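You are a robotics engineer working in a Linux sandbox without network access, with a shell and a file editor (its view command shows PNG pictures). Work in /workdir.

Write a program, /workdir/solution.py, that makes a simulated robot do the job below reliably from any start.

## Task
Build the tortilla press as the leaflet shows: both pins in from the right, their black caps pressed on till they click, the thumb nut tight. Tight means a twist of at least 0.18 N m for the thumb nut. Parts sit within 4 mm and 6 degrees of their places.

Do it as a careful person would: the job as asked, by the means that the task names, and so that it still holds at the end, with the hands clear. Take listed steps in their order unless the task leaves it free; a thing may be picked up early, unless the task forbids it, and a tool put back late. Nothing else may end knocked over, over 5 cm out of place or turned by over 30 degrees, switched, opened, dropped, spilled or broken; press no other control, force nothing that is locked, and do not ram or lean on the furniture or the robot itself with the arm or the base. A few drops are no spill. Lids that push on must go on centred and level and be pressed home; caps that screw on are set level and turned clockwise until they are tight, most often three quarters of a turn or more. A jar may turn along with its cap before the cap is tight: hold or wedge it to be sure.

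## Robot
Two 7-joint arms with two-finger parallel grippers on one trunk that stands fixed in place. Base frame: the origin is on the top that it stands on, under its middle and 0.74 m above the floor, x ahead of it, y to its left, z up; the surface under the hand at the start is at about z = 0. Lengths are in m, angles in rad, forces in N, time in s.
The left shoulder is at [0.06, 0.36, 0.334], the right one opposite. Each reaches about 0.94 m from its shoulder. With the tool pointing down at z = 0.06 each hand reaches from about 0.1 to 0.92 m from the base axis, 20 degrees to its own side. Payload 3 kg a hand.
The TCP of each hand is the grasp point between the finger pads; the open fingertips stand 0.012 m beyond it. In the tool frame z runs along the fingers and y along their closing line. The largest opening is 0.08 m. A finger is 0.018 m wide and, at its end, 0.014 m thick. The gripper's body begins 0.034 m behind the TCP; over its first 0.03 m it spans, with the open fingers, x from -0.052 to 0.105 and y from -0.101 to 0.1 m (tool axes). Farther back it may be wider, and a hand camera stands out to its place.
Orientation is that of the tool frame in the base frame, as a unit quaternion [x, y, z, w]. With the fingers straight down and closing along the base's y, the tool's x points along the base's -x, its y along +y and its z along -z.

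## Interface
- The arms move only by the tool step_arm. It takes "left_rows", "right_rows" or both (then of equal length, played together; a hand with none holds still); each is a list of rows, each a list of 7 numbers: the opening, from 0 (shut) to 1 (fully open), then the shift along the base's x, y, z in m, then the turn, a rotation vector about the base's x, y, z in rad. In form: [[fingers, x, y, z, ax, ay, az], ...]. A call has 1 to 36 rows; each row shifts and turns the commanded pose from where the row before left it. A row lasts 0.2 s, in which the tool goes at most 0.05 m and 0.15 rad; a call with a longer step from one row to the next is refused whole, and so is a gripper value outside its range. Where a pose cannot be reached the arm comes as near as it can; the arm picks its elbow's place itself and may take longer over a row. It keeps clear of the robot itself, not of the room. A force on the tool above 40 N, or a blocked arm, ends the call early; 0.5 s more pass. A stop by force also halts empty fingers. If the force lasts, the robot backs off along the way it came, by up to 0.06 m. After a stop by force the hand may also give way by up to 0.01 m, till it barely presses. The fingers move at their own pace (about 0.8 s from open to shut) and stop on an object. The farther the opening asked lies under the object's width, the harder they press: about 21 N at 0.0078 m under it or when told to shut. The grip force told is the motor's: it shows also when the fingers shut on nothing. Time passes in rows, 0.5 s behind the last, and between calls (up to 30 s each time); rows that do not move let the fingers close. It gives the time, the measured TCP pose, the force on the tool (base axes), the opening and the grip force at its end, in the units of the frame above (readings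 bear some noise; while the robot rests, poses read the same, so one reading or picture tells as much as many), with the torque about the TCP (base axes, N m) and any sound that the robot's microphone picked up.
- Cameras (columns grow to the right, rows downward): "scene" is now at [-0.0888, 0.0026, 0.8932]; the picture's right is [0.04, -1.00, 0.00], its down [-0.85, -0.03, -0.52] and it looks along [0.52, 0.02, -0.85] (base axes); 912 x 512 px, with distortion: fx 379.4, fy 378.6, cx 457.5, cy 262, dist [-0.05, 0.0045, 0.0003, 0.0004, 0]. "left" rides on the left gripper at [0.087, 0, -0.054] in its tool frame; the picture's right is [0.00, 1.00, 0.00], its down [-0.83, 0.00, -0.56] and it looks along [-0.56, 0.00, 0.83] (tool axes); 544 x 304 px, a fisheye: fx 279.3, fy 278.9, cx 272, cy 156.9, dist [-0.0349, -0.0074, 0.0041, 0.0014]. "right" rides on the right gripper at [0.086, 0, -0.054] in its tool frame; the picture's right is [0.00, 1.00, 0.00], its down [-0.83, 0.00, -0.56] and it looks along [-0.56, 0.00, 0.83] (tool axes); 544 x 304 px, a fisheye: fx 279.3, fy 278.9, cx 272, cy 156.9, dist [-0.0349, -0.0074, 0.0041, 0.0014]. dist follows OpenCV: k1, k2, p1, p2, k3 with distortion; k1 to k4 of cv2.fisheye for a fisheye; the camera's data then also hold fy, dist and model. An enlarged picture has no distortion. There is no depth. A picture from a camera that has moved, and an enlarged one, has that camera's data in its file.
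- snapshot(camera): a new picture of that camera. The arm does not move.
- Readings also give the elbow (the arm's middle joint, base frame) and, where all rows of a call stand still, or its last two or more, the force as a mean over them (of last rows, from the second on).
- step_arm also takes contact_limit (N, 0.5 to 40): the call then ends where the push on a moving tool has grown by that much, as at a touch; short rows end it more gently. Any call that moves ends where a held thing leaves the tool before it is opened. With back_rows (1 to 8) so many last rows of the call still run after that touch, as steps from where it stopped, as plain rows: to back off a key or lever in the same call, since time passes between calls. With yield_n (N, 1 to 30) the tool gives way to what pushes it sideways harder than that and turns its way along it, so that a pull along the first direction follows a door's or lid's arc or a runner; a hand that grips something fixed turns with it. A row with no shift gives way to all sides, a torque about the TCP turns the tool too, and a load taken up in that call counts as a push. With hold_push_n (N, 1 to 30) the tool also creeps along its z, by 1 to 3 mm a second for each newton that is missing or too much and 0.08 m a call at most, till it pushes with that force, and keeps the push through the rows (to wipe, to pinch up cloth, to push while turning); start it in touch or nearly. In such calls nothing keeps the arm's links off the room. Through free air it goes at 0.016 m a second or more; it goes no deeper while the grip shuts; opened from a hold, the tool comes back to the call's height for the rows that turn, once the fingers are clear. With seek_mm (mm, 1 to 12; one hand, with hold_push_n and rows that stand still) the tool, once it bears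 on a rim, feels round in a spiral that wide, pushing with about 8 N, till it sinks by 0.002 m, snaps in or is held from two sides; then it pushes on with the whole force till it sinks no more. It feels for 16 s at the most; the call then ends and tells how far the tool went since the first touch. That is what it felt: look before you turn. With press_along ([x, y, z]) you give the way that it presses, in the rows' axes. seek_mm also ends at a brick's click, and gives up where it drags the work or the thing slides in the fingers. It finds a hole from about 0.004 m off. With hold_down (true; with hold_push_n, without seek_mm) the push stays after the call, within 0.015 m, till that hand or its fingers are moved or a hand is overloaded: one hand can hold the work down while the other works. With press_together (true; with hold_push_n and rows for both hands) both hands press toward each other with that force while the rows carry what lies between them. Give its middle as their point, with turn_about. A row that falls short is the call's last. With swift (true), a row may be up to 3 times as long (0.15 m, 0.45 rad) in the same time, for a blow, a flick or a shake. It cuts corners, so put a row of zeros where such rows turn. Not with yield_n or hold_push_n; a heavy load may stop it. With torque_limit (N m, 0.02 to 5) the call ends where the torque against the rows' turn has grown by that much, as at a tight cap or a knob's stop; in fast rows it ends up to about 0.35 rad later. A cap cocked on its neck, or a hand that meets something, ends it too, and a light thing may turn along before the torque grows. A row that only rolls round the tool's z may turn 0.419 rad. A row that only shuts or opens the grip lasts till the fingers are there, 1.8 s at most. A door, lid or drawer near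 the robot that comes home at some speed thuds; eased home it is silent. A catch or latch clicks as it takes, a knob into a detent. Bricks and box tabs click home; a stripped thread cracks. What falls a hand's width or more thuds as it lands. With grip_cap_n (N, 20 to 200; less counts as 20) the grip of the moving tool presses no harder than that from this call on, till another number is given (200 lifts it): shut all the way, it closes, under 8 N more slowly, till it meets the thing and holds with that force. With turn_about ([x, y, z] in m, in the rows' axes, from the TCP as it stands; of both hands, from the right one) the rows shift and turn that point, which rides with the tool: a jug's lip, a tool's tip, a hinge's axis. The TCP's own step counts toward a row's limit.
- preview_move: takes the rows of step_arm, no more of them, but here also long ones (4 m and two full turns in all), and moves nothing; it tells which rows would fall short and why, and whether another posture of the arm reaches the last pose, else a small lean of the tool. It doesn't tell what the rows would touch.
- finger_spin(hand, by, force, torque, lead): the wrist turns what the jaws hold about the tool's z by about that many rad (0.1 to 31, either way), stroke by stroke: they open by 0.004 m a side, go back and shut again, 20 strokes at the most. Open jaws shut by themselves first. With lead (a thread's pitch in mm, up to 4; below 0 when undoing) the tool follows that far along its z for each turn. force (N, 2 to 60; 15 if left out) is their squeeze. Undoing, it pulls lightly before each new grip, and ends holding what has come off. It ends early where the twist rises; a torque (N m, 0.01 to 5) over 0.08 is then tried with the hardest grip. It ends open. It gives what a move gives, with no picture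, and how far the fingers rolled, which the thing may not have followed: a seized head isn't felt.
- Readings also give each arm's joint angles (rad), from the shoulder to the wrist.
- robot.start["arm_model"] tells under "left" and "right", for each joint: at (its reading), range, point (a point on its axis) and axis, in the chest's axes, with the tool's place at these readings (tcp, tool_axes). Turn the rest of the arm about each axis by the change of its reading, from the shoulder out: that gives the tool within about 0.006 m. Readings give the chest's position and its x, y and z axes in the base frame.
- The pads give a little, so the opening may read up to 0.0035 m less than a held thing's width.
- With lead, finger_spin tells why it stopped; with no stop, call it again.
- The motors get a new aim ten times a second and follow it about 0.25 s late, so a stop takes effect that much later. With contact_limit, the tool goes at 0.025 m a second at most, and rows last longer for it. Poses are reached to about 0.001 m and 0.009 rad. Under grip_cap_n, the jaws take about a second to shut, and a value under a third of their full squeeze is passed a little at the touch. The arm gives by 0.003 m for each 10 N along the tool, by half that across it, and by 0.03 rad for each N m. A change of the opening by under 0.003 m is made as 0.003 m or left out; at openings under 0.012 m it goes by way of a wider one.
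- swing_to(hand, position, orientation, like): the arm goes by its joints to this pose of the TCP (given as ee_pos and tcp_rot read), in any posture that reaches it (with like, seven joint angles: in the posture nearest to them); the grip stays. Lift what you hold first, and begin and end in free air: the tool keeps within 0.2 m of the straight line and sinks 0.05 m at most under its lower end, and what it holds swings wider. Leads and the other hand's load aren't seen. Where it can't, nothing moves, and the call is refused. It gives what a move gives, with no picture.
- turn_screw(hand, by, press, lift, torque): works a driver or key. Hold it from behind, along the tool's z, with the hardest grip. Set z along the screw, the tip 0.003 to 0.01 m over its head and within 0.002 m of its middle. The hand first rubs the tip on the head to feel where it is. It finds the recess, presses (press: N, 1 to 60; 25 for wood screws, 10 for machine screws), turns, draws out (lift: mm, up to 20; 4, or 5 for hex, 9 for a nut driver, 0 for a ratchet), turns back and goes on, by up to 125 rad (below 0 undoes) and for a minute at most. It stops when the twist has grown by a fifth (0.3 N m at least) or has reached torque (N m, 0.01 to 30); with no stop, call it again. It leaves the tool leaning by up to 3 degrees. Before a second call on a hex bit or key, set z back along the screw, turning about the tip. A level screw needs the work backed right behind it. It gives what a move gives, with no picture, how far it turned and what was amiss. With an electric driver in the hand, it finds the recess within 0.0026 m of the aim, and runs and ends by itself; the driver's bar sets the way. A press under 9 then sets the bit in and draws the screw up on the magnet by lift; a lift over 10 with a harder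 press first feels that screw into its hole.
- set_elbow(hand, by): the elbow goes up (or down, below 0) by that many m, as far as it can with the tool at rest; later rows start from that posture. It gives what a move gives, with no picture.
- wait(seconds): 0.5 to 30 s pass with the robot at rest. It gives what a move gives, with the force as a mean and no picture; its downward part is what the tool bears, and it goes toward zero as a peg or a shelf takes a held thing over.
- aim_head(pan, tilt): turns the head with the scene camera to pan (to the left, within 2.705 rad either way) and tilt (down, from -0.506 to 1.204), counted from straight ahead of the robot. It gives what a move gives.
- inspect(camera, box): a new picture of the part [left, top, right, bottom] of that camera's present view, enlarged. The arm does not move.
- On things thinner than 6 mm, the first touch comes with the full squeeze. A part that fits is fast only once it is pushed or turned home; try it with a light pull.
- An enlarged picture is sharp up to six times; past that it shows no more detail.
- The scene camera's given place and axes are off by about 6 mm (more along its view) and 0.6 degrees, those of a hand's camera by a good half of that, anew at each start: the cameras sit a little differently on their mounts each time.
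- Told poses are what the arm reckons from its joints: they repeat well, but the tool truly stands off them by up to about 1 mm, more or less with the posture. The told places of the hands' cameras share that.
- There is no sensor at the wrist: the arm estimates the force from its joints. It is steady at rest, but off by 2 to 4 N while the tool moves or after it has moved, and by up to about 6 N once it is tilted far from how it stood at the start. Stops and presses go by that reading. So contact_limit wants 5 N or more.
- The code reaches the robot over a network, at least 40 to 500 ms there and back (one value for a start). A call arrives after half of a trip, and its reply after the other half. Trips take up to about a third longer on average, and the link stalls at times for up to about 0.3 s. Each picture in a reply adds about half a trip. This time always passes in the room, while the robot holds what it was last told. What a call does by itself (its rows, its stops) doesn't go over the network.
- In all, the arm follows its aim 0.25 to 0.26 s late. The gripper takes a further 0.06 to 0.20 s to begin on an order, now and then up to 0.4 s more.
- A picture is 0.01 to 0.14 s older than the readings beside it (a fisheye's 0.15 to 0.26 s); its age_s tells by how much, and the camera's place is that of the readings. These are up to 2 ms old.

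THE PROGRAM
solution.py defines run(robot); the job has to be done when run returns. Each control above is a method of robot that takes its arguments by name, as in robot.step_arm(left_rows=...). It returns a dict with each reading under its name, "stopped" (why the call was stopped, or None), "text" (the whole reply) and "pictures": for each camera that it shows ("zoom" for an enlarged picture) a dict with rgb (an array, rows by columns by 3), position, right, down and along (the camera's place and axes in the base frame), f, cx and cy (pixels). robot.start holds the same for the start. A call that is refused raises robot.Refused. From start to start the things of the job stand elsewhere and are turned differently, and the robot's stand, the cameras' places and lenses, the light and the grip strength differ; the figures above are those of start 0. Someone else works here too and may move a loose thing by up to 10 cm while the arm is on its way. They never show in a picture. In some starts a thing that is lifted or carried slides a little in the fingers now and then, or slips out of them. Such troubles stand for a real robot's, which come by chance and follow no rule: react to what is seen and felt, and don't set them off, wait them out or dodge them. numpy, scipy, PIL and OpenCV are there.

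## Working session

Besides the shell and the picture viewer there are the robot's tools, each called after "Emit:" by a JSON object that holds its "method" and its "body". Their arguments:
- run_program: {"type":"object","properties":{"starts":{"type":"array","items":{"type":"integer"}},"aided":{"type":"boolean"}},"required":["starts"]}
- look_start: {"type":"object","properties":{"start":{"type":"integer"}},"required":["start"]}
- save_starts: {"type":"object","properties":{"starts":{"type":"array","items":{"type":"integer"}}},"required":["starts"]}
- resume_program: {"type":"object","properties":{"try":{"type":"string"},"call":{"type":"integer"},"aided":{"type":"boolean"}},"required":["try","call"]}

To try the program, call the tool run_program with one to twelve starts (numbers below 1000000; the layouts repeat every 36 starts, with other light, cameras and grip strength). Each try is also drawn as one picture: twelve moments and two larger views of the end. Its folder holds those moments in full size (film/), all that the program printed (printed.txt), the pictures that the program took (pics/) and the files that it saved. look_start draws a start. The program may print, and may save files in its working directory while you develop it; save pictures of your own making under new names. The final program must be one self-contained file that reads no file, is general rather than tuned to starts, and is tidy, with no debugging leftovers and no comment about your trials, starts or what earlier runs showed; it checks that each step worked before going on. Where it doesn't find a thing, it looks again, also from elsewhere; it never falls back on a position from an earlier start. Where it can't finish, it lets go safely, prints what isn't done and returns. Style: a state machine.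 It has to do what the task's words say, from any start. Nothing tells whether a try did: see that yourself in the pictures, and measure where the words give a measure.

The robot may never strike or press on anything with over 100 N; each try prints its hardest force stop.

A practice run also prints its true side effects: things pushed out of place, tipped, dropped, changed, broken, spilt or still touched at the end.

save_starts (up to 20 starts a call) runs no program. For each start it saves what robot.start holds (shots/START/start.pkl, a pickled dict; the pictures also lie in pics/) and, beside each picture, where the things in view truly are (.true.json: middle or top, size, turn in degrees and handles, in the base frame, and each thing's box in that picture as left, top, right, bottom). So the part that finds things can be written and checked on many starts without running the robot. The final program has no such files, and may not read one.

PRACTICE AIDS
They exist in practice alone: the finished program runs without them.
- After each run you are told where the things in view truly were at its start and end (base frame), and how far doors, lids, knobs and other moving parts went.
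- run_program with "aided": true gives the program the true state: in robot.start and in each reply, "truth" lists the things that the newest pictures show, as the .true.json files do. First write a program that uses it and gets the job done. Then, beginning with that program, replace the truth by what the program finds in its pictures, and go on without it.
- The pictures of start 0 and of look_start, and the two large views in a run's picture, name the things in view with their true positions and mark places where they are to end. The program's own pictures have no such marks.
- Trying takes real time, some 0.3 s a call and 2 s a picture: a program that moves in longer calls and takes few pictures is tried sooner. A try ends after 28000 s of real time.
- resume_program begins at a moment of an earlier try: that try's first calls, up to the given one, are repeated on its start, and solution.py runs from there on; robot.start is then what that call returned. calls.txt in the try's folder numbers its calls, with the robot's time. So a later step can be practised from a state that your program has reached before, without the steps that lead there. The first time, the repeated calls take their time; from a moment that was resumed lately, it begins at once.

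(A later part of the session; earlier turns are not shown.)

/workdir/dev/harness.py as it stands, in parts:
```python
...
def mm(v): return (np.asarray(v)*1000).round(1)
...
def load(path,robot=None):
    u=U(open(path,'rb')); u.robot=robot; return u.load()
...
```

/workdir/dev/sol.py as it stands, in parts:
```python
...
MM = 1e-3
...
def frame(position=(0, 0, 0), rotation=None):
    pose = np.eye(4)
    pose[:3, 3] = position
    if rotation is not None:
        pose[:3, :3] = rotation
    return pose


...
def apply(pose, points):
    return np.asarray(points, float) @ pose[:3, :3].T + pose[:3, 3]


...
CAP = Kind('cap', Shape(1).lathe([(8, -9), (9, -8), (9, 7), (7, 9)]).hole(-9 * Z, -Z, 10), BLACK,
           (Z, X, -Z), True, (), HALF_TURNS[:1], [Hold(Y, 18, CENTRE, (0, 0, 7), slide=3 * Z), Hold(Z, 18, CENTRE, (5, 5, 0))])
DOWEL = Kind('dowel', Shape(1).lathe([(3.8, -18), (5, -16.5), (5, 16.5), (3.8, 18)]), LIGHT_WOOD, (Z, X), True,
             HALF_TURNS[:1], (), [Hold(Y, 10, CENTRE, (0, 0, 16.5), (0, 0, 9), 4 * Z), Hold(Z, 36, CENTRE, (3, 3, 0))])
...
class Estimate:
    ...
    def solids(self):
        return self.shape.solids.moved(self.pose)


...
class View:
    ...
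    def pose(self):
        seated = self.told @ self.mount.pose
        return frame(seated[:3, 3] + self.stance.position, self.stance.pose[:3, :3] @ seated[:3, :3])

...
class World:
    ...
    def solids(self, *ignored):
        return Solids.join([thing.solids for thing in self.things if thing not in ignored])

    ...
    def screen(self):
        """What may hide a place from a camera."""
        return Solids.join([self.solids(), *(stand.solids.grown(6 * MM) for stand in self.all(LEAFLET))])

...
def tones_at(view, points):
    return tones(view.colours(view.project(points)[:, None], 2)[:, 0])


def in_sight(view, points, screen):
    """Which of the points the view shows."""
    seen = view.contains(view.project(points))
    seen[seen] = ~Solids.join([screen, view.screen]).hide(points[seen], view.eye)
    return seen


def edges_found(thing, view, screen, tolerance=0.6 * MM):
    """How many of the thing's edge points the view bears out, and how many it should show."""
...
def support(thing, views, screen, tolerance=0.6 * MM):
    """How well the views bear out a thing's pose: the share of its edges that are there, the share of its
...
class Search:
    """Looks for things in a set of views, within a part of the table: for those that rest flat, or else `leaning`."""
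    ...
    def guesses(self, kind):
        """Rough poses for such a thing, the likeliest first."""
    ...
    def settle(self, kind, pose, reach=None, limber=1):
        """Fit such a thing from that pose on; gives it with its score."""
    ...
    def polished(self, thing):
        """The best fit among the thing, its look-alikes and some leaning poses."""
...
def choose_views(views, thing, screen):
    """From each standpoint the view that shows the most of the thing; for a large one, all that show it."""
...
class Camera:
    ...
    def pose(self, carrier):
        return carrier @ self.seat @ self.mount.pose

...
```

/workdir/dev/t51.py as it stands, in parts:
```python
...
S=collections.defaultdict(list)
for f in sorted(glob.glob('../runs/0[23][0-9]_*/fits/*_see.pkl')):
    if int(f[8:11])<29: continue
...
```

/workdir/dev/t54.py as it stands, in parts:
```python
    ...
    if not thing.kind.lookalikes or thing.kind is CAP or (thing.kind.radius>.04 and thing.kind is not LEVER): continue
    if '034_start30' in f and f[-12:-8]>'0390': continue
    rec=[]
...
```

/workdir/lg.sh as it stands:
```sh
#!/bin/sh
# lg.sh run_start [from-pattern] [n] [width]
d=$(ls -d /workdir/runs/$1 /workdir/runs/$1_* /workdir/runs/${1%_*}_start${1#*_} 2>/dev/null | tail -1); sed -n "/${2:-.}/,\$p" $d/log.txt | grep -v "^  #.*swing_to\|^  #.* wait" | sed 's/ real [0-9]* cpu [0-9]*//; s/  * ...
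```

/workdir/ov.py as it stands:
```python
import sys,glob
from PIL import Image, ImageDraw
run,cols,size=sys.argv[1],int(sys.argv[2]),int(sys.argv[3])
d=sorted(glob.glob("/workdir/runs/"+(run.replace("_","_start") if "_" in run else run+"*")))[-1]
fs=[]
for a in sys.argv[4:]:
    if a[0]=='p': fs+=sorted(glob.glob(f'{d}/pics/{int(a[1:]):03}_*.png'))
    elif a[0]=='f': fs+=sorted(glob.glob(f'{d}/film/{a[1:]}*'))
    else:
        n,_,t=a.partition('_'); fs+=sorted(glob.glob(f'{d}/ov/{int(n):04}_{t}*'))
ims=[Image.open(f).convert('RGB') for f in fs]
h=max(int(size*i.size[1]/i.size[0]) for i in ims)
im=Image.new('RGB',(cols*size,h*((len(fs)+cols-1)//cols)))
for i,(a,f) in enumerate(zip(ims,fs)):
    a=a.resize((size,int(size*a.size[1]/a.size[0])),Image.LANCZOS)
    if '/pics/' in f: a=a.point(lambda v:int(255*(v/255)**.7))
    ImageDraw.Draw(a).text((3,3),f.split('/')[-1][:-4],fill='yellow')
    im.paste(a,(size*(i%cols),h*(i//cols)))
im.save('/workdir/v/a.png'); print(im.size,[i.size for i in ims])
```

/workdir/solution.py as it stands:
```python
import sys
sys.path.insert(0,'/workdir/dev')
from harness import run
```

View /workdir/v/a.png

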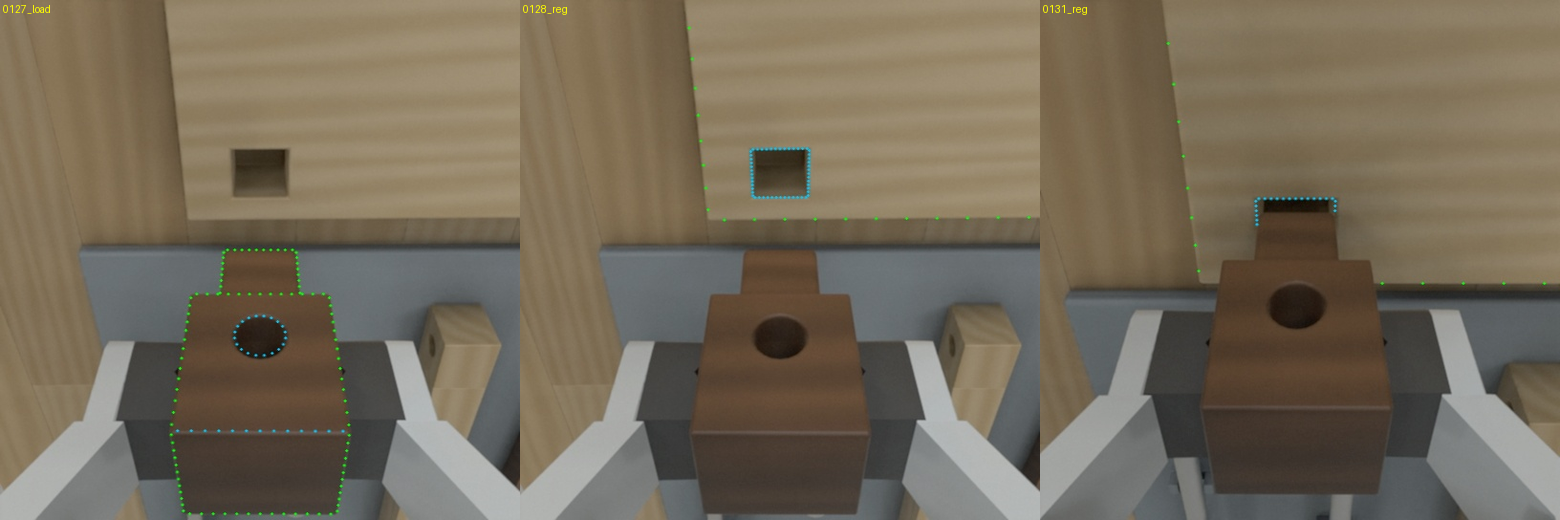

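```bash
cd /workdir; ls runs/034_start6/ov runs/034_start6/fits | head -60 | tr '\n' ' '; python3 - <<'E'
import json,glob
for f in glob.glob('/workdir/shots/6/pics/*scene*.true.json'):
    t=json.load(open(f)); 
    for x in (t if isinstance(t,list) else t.get('things',t)): 
        if 'dowel' in str(x): print(x)
E
./lg.sh 034_6 . 40 200 | tail -12; sed -n '/#5[0-9] /,/#65/p' runs/034_start6/log.txt | head -30 | cut -c1-200
```

```text
runs/034_start6/fits: 0013_find.pkl 0053_find.pkl 0059_find.pkl 0065_find.pkl 0076_find.pkl 0116_find.pkl 0122_find.pkl 0128_find.pkl 0139_find.pkl 0179_find.pkl 0185_find.pkl 0193_find.pkl 0200_find.pkl 0208_find.pkl 0220_find.pkl 0260_find.pkl 0266_find.pkl 0274_find.pkl  runs/034_start6/ov: 0053_find0.jpg 0053_find1.jpg 0053_find2.jpg 0059_find0.jpg 0059_find1.jpg 0065_find0.jpg 0065_find1.jpg 0116_find0.jpg 0116_find1.jpg 0116_find2.jpg 0122_find0.jpg 0122_find1.jpg 0128_find0.jpg 0128_find1.jpg 0179_find0.jpg 0179_find1.jpg 0179_find2.jpg 0185_find0.jpg 0185_find1.jpg 0193_find0.jpg 0193_find1.jpg 0200_find0.jpg 0200_find1.jpg 0208_find0.jpg 0208_find1.jpg 0260_find0.jpg 0260_find1.jpg 0260_find2.jpg 0266_find0.jpg 0266_find1.jpg 0274_find0.jpg 0274_find1.jpg {'name': 'dowel', 'centre': [0.21, 0.264, 0.018], 'size': [0.01, 0.01, 0.036], 'yaw': 42.0, 'tilt': 0, 'foot_top_z': [0.0, 0.036], 'box': [340, 343, 349, 351]}
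{'name': 'dowel', 'centre': [0.367, 0.285, 0.024], 'size': [0.01, 0.01, 0.036], 'yaw': 14.0, 'tilt': 0, 'foot_top_z': [0.006, 0.042], 'box': [340, 286, 347, 295]}
 find 9s pin board 0.85 [490 284 0] | post board 0.77 [490 -241 0] 
 find 72s long pin 0.73 [620 288 23] | short pin 0.74 [564 256 23] | tall post 1.15 [569 -207 67] | tall post 1.13 [565 -147 67] | plate 0.85 [379 -308 16] | lever 0.88 [500 290 17] | block 0.82 [365 
 find 11s MISSING ['cap', 'dowel'] leads dowel 0.63 [209 264 19] cap 0.60 [571 -266 29] dowel 0.52 [657 -193 9]
 find 1s MISSING ['dowel'] leads dowel 0.54 [187 263 5] dowel 0.49 [198 263 5] dowel 0.48 [200 263 18]
 find 0s MISSING ['dowel'] leads dowel 0.54 [192 263 14] dowel 0.45 [217 240 11] dowel 0.38 [201 253 13]
 find 1s MISSING ['dowel'] leads dowel 0.54 [187 263 5] dowel 0.49 [198 263 5] dowel 0.48 [200 263 18]
 find 2s MISSING ['cap'] leads cap 0.39 [583 -265 35] cap 0.31 [583 -265 36]
 find 2s MISSING ['cap'] leads cap 0.62 [569 -266 31] cap 0.47 [576 -266 38] cap 0.37 [565 -266 44]
 find 1s MISSING ['cap'] leads cap 0.39 [583 -265 35] cap 0.31 [583 -265 36]
 find 1s MISSING ['dowel'] leads dowel 0.29 [658 -168 5] dowel 0.26 [658 -202 4] dowel 0.25 [659 -208 4]
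 find 0s MISSING ['dowel'] leads dowel 0.22 [369 239 24] dowel 0.22 [369 189 24]
 find 1s MISSING ['dowel'] leads dowel 0.29 [658 -168 5] dowel 0.26 [658 -202 4] dowel 0.25 [659 -208 4]
  #52 t49 r swing_to  -> [ 420.  -360.9  419.9] F[2.3 0.7 3.6] w80.0 
   find 32s pin board 0.85 [490 284   0] | post board 0.77 [ 490 -241    0]  
   find 197s long pin 0.72 [620 289  22] | short pin 0.77 [564 256  23] | tall post 1.14 [ 569 -206   67] | tall post 1.14 [ 566 -146   68] | plate 0.85 [ 379 -308   17] | lever 0.87 [500 290  17] | b
   find 16s  MISSING ['dowel'] leads dowel 0.61 [209 264  19] dowel 0.44 [370 239  22] dowel 0.43 [370 189  22]
  #54 t86 l swing_to  -> [273.2 265.2 138.7] F[ 0.3 -1.   0.3] w80.0 
  #57 t88 l swing_to  -> [273.3 265.1 138.7] F[ 0.4 -0.9  0.2] w80.0 
   find 1s  MISSING ['dowel'] leads dowel 0.49 [185 263   4] dowel 0.45 [227 253  10] dowel 0.44 [200 264  18]
   find 0s  MISSING ['dowel'] leads dowel 0.48 [189 263  11] dowel 0.45 [218 241  11] dowel 0.38 [202 254  13]
   find 1s  MISSING ['dowel'] leads dowel 0.49 [185 263   4] dowel 0.45 [227 253  10] dowel 0.44 [200 264  18]
  #60 t94 l swing_to  -> [398.7 228.  153.1] F[-2.7  1.5  1. ] w80.0 
  #63 t101 l swing_to  -> [373.6 236.5 156.7] F[-1.8 -1.7  1.1] w80.0 
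   find 0s  MISSING ['dowel'] leads dowel 0.32 [373 238  25] dowel 0.32 [369 189  23]
   find 0s  MISSING ['dowel'] leads dowel 0.32 [373 238  25] dowel 0.32 [369 189  23]
   find 0s  MISSING ['dowel'] leads dowel 0.32 [373 238  25] dowel 0.32 [369 189  23]
PRINT Trouble: the left camera cannot get a view
== #65 recover [left tall post] real 359 cpu 105
```

```bash
cd /workdir; python3 ov.py 034_6 3 500 59_find0 59_find1 200_find1; sed -n '130,400p' src/40_find.py
```

```text
(1500, 500) [(544, 544), (544, 544), (544, 544)]
        for rotation in rotations:
            pose = frame(middle, rotation)
            if not (thorough and scores):
                eye = apply(inverse(pose), self.eye)
                local, tangents, _ = kind.shape.outline(eye)
                keep = np.arange(0, len(local), max(1, len(local) // (140 if thorough else 36)))
                if thorough:
                    lifted = local[keep] + 0.4 * MM * unit(eye - local[keep])
                    keep = keep[~kind.shape.solids.grown(-0.15 * MM).hide(lifted, eye)]
                local = np.concatenate([local[keep], local[keep] + MM * tangents[keep], kind.shape.core[::2], [0 * Z]])
            cells = self.cells(apply(pose, local))
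            edge, ahead, core = np.split(cells[:-1] - cells[-1], [len(keep), 2 * len(keep)])
            layers = np.round((np.arctan2(*(ahead - edge).T[::-1]) / np.pi + 0.5) * DIRECTIONS) % DIRECTIONS
            layers = np.r_[layers, np.full(len(core), DIRECTIONS)]
            columns, rows = np.round(np.concatenate([edge, core])).T
            offsets = (columns + (rows + layers * self.size[1]) * self.size[0]).astype(np.int32)
            weights = np.repeat(np.float32([0.7 / len(edge), 0.3 / len(core)]) / 255, [len(edge), len(core)])
            scores.append(self.maps.take(indices + offsets, mode='clip') @ weights)
        return np.array(scores)


class Search:
    """Looks for things in a set of views, within a part of the table: for those that rest flat, or else `leaning`."""

    def __init__(self, world, views, low=TABLE[0], high=TABLE[1], doubt=LOCKED, leaning=False):
        self.world, self.views, self.low, self.high = world, views, np.array(low), np.array(high)
        self.doubt, self.leaning = doubt, leaning

    @cached_property
    def charts(self):
        standpoints = {}
        for view in self.views:
            standpoints.setdefault(id(view.stance), []).append(view)
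        return [Chart(group, self.low - 0.17, self.high + 0.17) for group in standpoints.values()]

    def places(self, kind, up):
        """Where the middle of such a thing could be, resting on the table or on what is known."""
        xs, ys = (np.arange(a, b, kind.step) for a, b in zip(self.low, self.high))
        grid = np.stack([*np.meshgrid(xs, ys), np.zeros((len(ys), len(xs)))], -1)
        heights = np.zeros(grid.shape[:2], int)
        for thing in self.world.things:
            if kind.holds:
                for pose, half in zip(thing.solids.poses, thing.solids.halves):
                    inside = (np.abs((grid - pose[:3, 3]) @ pose[:3, :2]) < half[:2]).all(-1)
                    if pose[2, 2] > 0.99:
                        heights[inside] = np.maximum(heights[inside], round((pose[2, 3] + half[2]) / (2 * MM)))
        width = 2 * int(0.7 * kind.radius / kind.step) + 1
        places = []
        if self.doubt > MM:
            return np.concatenate([grid.reshape(-1, 3) + Z * self.doubt * k for k in (-1.5, 0, 1.5)])
        for level in np.unique(heights[heights < 30]):
            near = cv2.dilate((heights == level).astype(np.uint8), np.ones((width, width), np.uint8)) > 0
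            lift = kind.resting(up, Z * 2 * MM * level, 0)[:3, 3]
            places.append(grid[(near | self.leaning) & (heights * 2 * MM <= lift[2] + MM)] + lift)
        return np.concatenate(places)

    def guesses(self, kind):
        """Rough poses for such a thing, the likeliest first."""
        for chart in self.charts:
            chart.prepare(kind, kind.step)
        ups = kind.leans if self.leaning else kind.rests
        rough = sorted((guess for up in ups for guess in self.scan(kind, up)), key=lambda guess: -guess[0])
        for chart in self.charts:
            chart.prepare(kind, kind.step / 3)
        fine = sorted((self.sharpen(kind, pose) for _, pose in rough[:GUESSES]), key=lambda guess: -guess[0])
        distinct = []
        for _, pose in fine:
            if all(np.abs(step_between(pose, other) / np.repeat([kind.step, 0.3], 3)).max() > 1 for other in distinct):
                distinct.append(pose)
        return distinct

    def seen_from(self, kind, places):
        """For each chart (rows), whether it shows each place."""
        seen = np.array([chart.shown.take(chart.indices(places)) for chart in self.charts])
        if kind.holds:
            screen = self.world.screen()
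            seen &= [~Solids.join([screen, chart.screen]).hide(places, chart.eye) for chart in self.charts]
        return seen

    def scores(self, kind, places, rotations, seen, thorough=False):
        scores = np.zeros((len(rotations), len(places)), np.float32)
        for chart, shown in zip(self.charts, seen):
            if shown.any():
                scores[:, shown] += chart.scores(kind, places[shown], rotations, thorough)
        return scores / (seen.sum(0) + 0.3)

    def scan(self, kind, up):
        """The best poses, with their scores, among all places and all turns about the upright."""
        flat = kind.corners - np.outer(kind.corners @ up, up)
        count = int(np.ceil(2 * np.pi * np.linalg.norm(flat, axis=1).max() / (1.5 * kind.step)))
        yaws = np.arange(1 if kind.turned and up[2] else count) * 2 * np.pi / count
        if any(abs(up @ twin[:3, :3] @ up - 1) < 1e-6 for twin in kind.twins[1:]):
            yaws = yaws[yaws < np.pi]
        rotations = [kind.resting(up, 0 * Z, yaw)[:3, :3] for yaw in yaws]
        places = self.places(kind, up)
        hints = np.array([chart.hints(kind, places, self.world.things) if kind.holds else np.ones(len(places))
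                          for chart in self.charts])
        places, hints = places[hints.max(0) > 0.5], hints[:, hints.max(0) > 0.5]
        tile = np.clip(0.8 * kind.step / np.ptp(kind.corners @ up), 0.05, 0.3) if kind.holds else 0.3
        tiles = np.round(places / (tile, tile, 0.02)) @ (1, 100, 10000)
        for label in np.unique(tiles):
            group = places[tiles == label]
            seen = self.seen_from(kind, group)
            keep = (hints[:, tiles == label] * seen).sum(0) > 0.5 * np.maximum(seen.sum(0), 1)
            scores = self.scores(kind, group[keep], rotations, seen[:, keep])
            for _ in range(3):
                if scores.max(initial=0) > 0.2:
                    turned, i = np.unravel_index(scores.argmax(), scores.shape)
                    yield scores[turned, i], frame(group[keep][i], rotations[turned])
                    scores[:, np.linalg.norm(group[keep, :2] - group[keep][i, :2], axis=1) < 3 * kind.step] = 0

    def sharpen(self, kind, pose):
        """The best pose close to a rough one, with its score."""
        offsets = np.arange(-4, 5) * kind.step / 3
        lowest = apply(pose, kind.corners)[:, 2].min()
        lifts = [k * 6 * MM for k in (0, -1, -2, 1) if k == 0 or kind.holds and lowest + k * 6 * MM > -MM]
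        places = pose[:3, 3] + np.stack(np.meshgrid(offsets, offsets, lifts), -1).reshape(-1, 3)
        yaws = [0] if kind.turned and abs(pose[2, 2]) > 0.9 else offsets[[4, 1, 2, 3, 5, 6, 7]] * 1.3 / kind.radius
        rotations = [turn(Z * yaw) @ pose[:3, :3] for yaw in yaws]
        seen = self.seen_from(kind, pose[None, :3, 3]).repeat(len(places), 1)
        scores = self.scores(kind, places, rotations, seen, True)
        turned, i = np.unravel_index(scores.argmax(), scores.shape)
        return scores[turned, i], frame(places[i], rotations[turned])

    def settle(self, kind, pose, reach=None, limber=1):
        """Fit such a thing from that pose on; gives it with its score."""
        screen = self.world.solids()
        thing = Thing(kind, pose)
        views = choose_views(self.views, thing, screen)
        matches, reach = [Match(view, thing) for view in views], reach or 0.5 * kind.step + 2 * MM
        thing.believe((0.02, 0.02, self.doubt), (self.doubt, self.doubt, 10 * DEG))
        fit(matches, [thing], screen, reach * np.array([1, 0.7]))
        if kind.holds:
            thing.believe(3 * MM, limber * 12 * DEG * min(1, 25 * MM / kind.radius))
        fit(matches, [thing], screen, reach * np.array([0.6, 0.4, 0.28, 0.2]))
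        return self.rated(thing)

    def rated(self, thing):
        world, kind = self.world, thing.kind
        screen = world.screen() if kind.holds else world.solids()
        edges, colour, worth = support(thing, choose_views(self.views, thing, screen), screen,
                                       max(MM, 0.009 * kind.radius))
        thing.score = edges * min(1, 0.5 + colour) * min(1, 0.6 + 0.25 * worth)
        if kind.holds:
            core = apply(thing.pose, thing.shape.core)
            clash = (world.solids().distances(core).min(0) < -MM) | (core[:, 2] < -MM)
            seated = any(np.linalg.norm(seat[:3, 3] - thing.position) < 4 * MM for seat in world.seats(kind))
            thing.score += 0.22 * seated - world.distrust(thing)
            thing.score *= clash.mean() <= (0.55 if seated else 0)
        return thing

    def polished(self, thing):
        """The best fit among the thing, its look-alikes and some leaning poses."""
        kind, best = thing.kind, thing
        others = [thing.pose @ alike for alike in kind.lookalikes]
        if kind.holds and thing.score < SURE:
            others += [nudged(thing.pose, np.r_[0, 0, MM, 22 * DEG * axis]) for axis in (X, Y, -X, -Y)]
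        for pose in others:
            other = self.settle(kind, pose, limber=2)
            best = other if other.score > best.score else best
        again = self.settle(kind, best.pose, 2 * MM, limber=2)
        return again if again.score > best.score - 0.03 else best

    def candidates(self, kind):
        """Fitted poses for such a thing: in the seats that are made for it, and wherever else it seems to be."""
        seats = self.world.seats(kind)
        found = [self.settle(kind, seat, 2 * MM) for seat in seats]
        if sum(thing.score > SURE for thing in found) < self.wanted.count(kind):
            for pose in self.guesses(kind):
                found.append(self.settle(kind, pose))
                sure = [thing.position for thing in found if thing.score > SURE]
                apart = sum(all(np.linalg.norm(p - q) > 10 * MM for q in sure[:i]) for i, p in enumerate(sure))
                if len(found) >= len(seats) + (3 if apart >= self.wanted.count(kind) else 8 if kind.holds else 4):
                    break
        return found

    def find(self, kinds, least=SURE):
        """Look for these things and add to the world those that score that much; gives the kinds that weren't
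        found. The candidates that are left over stay in `leads`."""
        self.wanted, self.leads = list(kinds), []
        for kind in dict.fromkeys(kinds):
            self.leads = self.accept(self.leads + self.candidates(kind), SURE)
        self.leads = self.accept(self.leads, least)
        return self.wanted

    def accept(self, pool, least):
        """Take the best candidates into the world, as far as they score that much; gives the others."""
        while pool := sorted((c for c in pool if c.kind in self.wanted and c.score > 0.2), key=lambda c: c.score):
            best = pool[-1]
            if best.score < least - 0.2:
                break
            if not best.fitted:
                pool[-1] = self.polished(best)
                pool[-1].fitted = True
            elif best.score < least:
                break
            else:
                self.world.things.append(best)
                self.wanted.remove(best.kind)
                reach = best.kind.radius + 0.03
                pool = [self.rated(c) if np.linalg.norm(c.position - best.position) < reach + c.kind.radius else c
                        for c in pool[:-1]]
        return pool


def choose_views(views, thing, screen):
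    """From each standpoint the view that shows the most of the thing; for a large one, all that show it."""
    core = apply(thing.pose, thing.shape.core)
    best = {}
    for view in views:
        share = view.contains(view.project(core), 6).mean()
        key = id(view.stance) if thing.kind.radius < 0.07 else id(view)
        if share > 0.2 and (share, view.f) > best.get(key, (0, 0))[:2]:
            best[key] = share, view.f, view
    return [view for _, _, view in best.values() if in_sight(view, core, screen).mean() > 0.2]


def sight_base(views, low, high):
    """Where the press base seems to be to a camera whose seat isn't known yet; None if it isn't seen."""
    search = Search(World(), views, low, high, doubt=8 * MM)
    fits = [search.settle(BASE, shifted(pose, share * (views[0].eye - pose[:3, 3])))
            for pose in search.guesses(BASE)[:4] for share in (-0.01, 0, 0.01)]
    best = max(fits, key=lambda thing: thing.score, default=None)
    return search.polished(best) if best and best.score > PLAIN else None


def calibrate(views, fixtures, reaches, sightings=()):
    """Adjust the cameras' seats and the places of flat fixtures until all views agree.

    `sightings` tell for some views where they showed the first fixture; the fit starts from there."""
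    for thing in fixtures:
        thing.pose = thing.kind.resting(Z, thing.position * (1, 1, 0), np.arctan2(*thing.pose[1::-1, 0]))
        thing.believe((0.02, 0.02, 0.1 * MM), (0.02 * DEG, 0.02 * DEG, 2 * DEG))
    for view, seen in sightings:
        change = fixtures[0].pose @ inverse(seen)
        view.stance.pose = frame(view.stance.position + apply(change, view.eye) - view.eye,
                                 change[:3, :3] @ view.stance.pose[:3, :3])
    matches = [Match(view, thing) for thing in fixtures for view in choose_views(views, thing, Solids())]
    free = {id(e): e for view, thing in matches for e in (thing, view.mount, view.stance)}
    fit(matches, list(free.values()), Solids(), np.array(reaches) * MM)


def take_white(views, base):
    """Note the tone in which each camera shows the top of the press base."""
    points = apply(base.pose, np.mgrid[-80:81:20, -60:61:20, 33:34].reshape(3, -1).T * MM)
    for white in {id(view.white): view.white for view in views}.values():
        samples = [tones_at(view, points[seen]) for view in views if view.white is white
                   for seen in [in_sight(view, points, Solids())] if seen.any()]
        if samples:
            white[:] = np.median(np.concatenate(samples), 0)
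```

View /workdir/v/a.png

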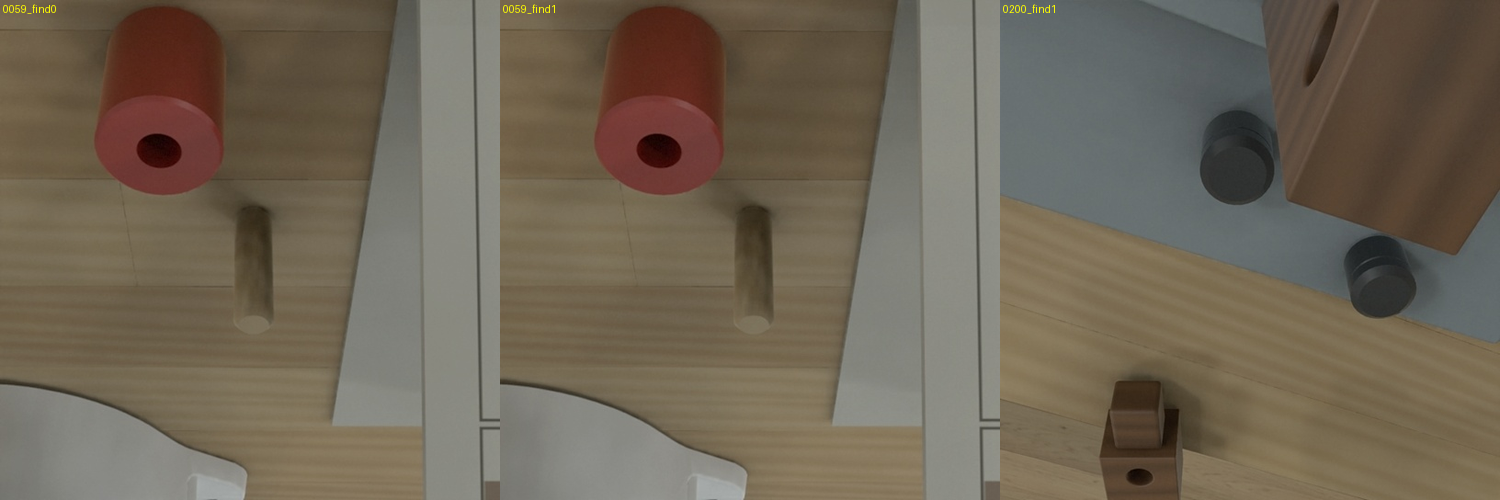

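```bash
cd /workdir/dev; cat reg.py | head -30; cat > t55.py <<'E'
from harness import *
for f,kind,p in (('0059',DOWEL,(.21,.264,.018)),('0053',DOWEL,(.21,.264,.018)),('0200',CAP,(.571,-.266,.03)),('0179',CAP,(.571,-.266,.03))):
    world,views,low,high,kinds,n=load(f'../runs/034_start6/fits/{f}_find.pkl'); del world.things[n:]
    s=Search(world,views,low,high); t=s.polished(s.settle(kind,frame(p)))
    print(f,t.score,mm(t.position),t.pose[:3,2])
    for v in choose_views(views,t,world.screen()):
        core=apply(t.pose,t.shape.core); print('  ',mm(v.eye),np.round(support(t,[v],world.screen(),MM),2),np.median(tones_at(v,core)-v.white,0))
    if len(views)<3: print([ (mm(g[:3,3]),g[:3,2].round(1)) for g in s.guesses(kind)[:8]])
    print([ (c.kind.name,mm(c.position)) for c in world.things if np.linalg.norm(c.position-p)<.08])
E
python3 t55.py; python3 - <<'E'
import json,glob
for f in glob.glob('/workdir/shots/6/pics/*.true.json'):
    t=json.load(open(f)); 
    for x in (t if isinstance(t,list) else t.get('things',t)): 
        if 'cap' in str(x): print(x)
E
```

```text
"""offline regression of the search on stored survey views"""
import sys,glob; from harness import *
for r in sys.argv[1:]:
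    d='/workdir/runs/'+r.replace('_','_start')
    w,views,low,high,kinds,n=load(d+'/fits/0013_find.pkl'); del w.things[n:]; print(Search(w,views,low,high).find(kinds,FAINT),end=' ')
    w,views,low,high,kinds,n=load(d+'/fits/0053_find.pkl'); boards=w.things[n:]; del w.things[n:]
    print(Search(w,views,low,high).find(kinds,FAINT),end=' '); w.things[n:]=boards
    s=Search(w,views); t=time.time(); m=s.find(PARTS); print(r,[k.name for k in m],end=' '); m=m and s.find(m)
    print([k.name for k in m],[(l.kind.name,round(float(l.score),2)) for l in s.leads[-3:]],round(time.time()-t),mm(blind_spot(w,views,*TABLE,[])))
0059 0.562596314964311 [215.2 263.8  21.5] [-0.02  0.    1.  ]
   [380.  265.1 163.3] [0.75 0.24 1.  ] [ 0.04 -0.07 -0.87]
   [380.  265.1 163.3] [0.76 0.25 1.  ] [ 0.04 -0.07 -0.85]
[(array([182.4, 264.3,   4.8]), array([-1.,  0.,  0.])), (array([227.6, 252.3,  10.8]), array([ 0.1, -1. ,  0. ])), (array([199.4, 257.3,   4.8]), array([-0.9, -0.4,  0. ])), (array([210.5, 254.3,  18. ]), array([0., 0., 1.])), (array([232.6, 271.4,  24. ]), array([0., 0., 1.])), (array([200.4, 264.3,  18. ]), array([0., 0., 1.])), (array([232.6, 264.3,  24. ]), array([0., 0., 1.])), (array([207.5, 273.4,  18. ]), array([0., 0., 1.]))]
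[('red grip', array([259.8, 283.4,  15.9]))]
0053 0.6059686532748649 [209.4 264.2  19. ] [ 0.01 -0.01  1.  ]
   [-87.9   1.9 887.3] [0.63 0.7  1.  ] [ 0.   -0.01 -0.45]
   [459.  262.3 416.3] [0.58 0.34 1.  ] [ 0.04 -0.07 -0.76]
[('red grip', array([259.8, 283.4,  15.9]))]
0200 0.0 [ 571. -266.   30.] [0. 0. 1.]
[(array([ 623.2, -206.1,    9. ]), array([0., 0., 1.])), (array([ 623.2, -204.4,   14.7]), array([-0.2,  1. ,  0. ])), (array([ 623.2, -206.1,    9. ]), array([-0.,  0., -1.])), (array([ 624.1, -199.9,    9. ]), array([0., 0., 1.])), (array([ 624.1, -199.9,    9. ]), array([-0.,  0., -1.])), (array([ 623.2, -199.9,   14.7]), array([0.6, 0.8, 0. ])), (array([ 641.8, -160.9,   15. ]), array([-0.,  0., -1.])), (array([ 625.9, -209.7,   14.7]), array([ 1. , -0.3,  0. ]))]
[('tall post', array([ 568.8, -206.7,   67.3]))]
0179 0.0 [ 567.7 -264.1   32.4] [ 0.09 -0.02  1.  ]
   [-88.7   2.3 887.2] [0.35 0.59 0.72] [-0.23  0.34 -1.16]
   [ 405.7 -143.4  399.5] [0.45 0.49 0.72] [-0.24  0.34 -1.21]
   [ 458.9 -198.9  399.6] [0.46 0.59 0.72] [-0.23  0.34 -1.1 ]
[('tall post', array([ 568.8, -206.7,   67.3]))]
{'name': 'pin cap', 'centre': [0.618, -0.206, 0.015], 'size': [0.018, 0.018, 0.018], 'yaw': 52.0, 'tilt': 0, 'foot_top_z': [0.006, 0.024]}
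{'name': 'pin cap', 'centre': [0.635, -0.155, 0.015], 'size': [0.018, 0.018, 0.018], 'yaw': 66.0, 'tilt': 0, 'foot_top_z': [0.006, 0.024]}
{'name': 'pin cap', 'centre': [0.618, -0.206, 0.015], 'size': [0.018, 0.018, 0.018], 'yaw': 52.0, 'tilt': 0, 'foot_top_z': [0.006, 0.024], 'box': [190, 142, 205, 161]}
{'name': 'pin cap', 'centre': [0.635, -0.155, 0.015], 'size': [0.018, 0.018, 0.018], 'yaw': 66.0, 'tilt': 0, 'foot_top_z': [0.006, 0.024]}
{'name': 'pin cap', 'centre': [0.618, -0.206, 0.015], 'size': [0.018, 0.018, 0.018], 'yaw': 52.0, 'tilt': 0, 'foot_top_z': [0.006, 0.024], 'box': [-12, 122, -2, 135]}
{'name': 'pin cap', 'centre': [0.635, -0.155, 0.015], 'size': [0.018, 0.018, 0.018], 'yaw': 66.0, 'tilt': 0, 'foot_top_z': [0.006, 0.024], 'box': [1, 128, 11, 141]}
```

```bash
cd /workdir/dev; cat > t56.py <<'E'
import glob,sys,collections
from harness import *
S=collections.defaultdict(list)
for f in sorted(glob.glob('../runs/0[23][0-9]_*/fits/*_see.pkl')):
    if int(f[8:11])<29: continue
    if '034_start30' in f and f[-12:-8]>'0390': continue
    world,thing,views=load(f)
    v=views[-1]; e=edges_found(thing,v,world.solids(thing),1.5*MM)
    if e[0]<.6*e[1] or not e[1]: continue
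    core=apply(thing.pose,thing.shape.core); core=core[in_sight(v,core,world.solids(thing))]
    if len(core): S[thing.kind].append(np.percentile(tones_at(v,core)-v.white,[25,50,75],axis=0))
for k,v in S.items():
    v=np.array(v); print(k.name,len(v),k.tone,'med',np.median(v[:,1],0),'lo',np.percentile(v[:,0],15,axis=0),'hi',np.percentile(v[:,2],85,axis=0))
E
python3 t56.py
```

```text
tall post 70 (0.11, 0.07, -0.78) med [ 0.16  0.02 -0.84] lo [ 0.13 -0.03 -1.07] hi [ 0.19  0.08 -0.67]
short post 81 (0.11, 0.07, -0.78) med [ 0.13  0.06 -0.96] lo [ 0.06 -0.07 -1.27] hi [ 0.18  0.14 -0.62]
plate 34 (0.24, 0, -0.6) med [ 0.25 -0.05 -0.57] lo [ 0.18 -0.11 -0.77] hi [ 0.28  0.08 -0.33]
long pin 20 (-0.16, 0.26, -0.2) med [-0.14  0.27  0.05] lo [-0.17  0.23 -0.52] hi [-0.12  0.29  0.64]
cap 59 (-0.17, 0.31, -0.93) med [-0.16  0.3  -1.08] lo [-0.19  0.25 -1.94] hi [-0.09  0.32 -0.79]
dowel 33 (0, 0, -0.1) med [ 0.   -0.01 -0.46] lo [-0.02 -0.06 -0.85] hi [ 0.03  0.04 -0.16]
block 15 (0.11, 0.07, -0.78) med [ 0.07  0.12 -0.65] lo [ 0.02  0.04 -0.97] hi [ 0.13  0.17 -0.51]
lever 15 (0, 0, -0.1) med [ 0.   -0.01 -0.24] lo [-0.01 -0.04 -0.51] hi [ 0.02  0.01 -0.1 ]
short pin 8 (-0.16, 0.26, -0.2) med [-0.16  0.26 -0.23] lo [-0.19  0.22 -0.72] hi [-0.13  0.31  0.28]
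red grip 8 (0.75, 0.2, -0.7) med [ 0.77  0.18 -0.89] lo [ 0.49 -0.   -1.38] hi [ 0.82  0.23 -0.71]
thumb nut 12 (0.09, -0.65, -0.59) med [ 0.09 -0.68 -0.83] lo [ 0.07 -0.73 -1.15] hi [ 0.16 -0.57 -0.51]
```

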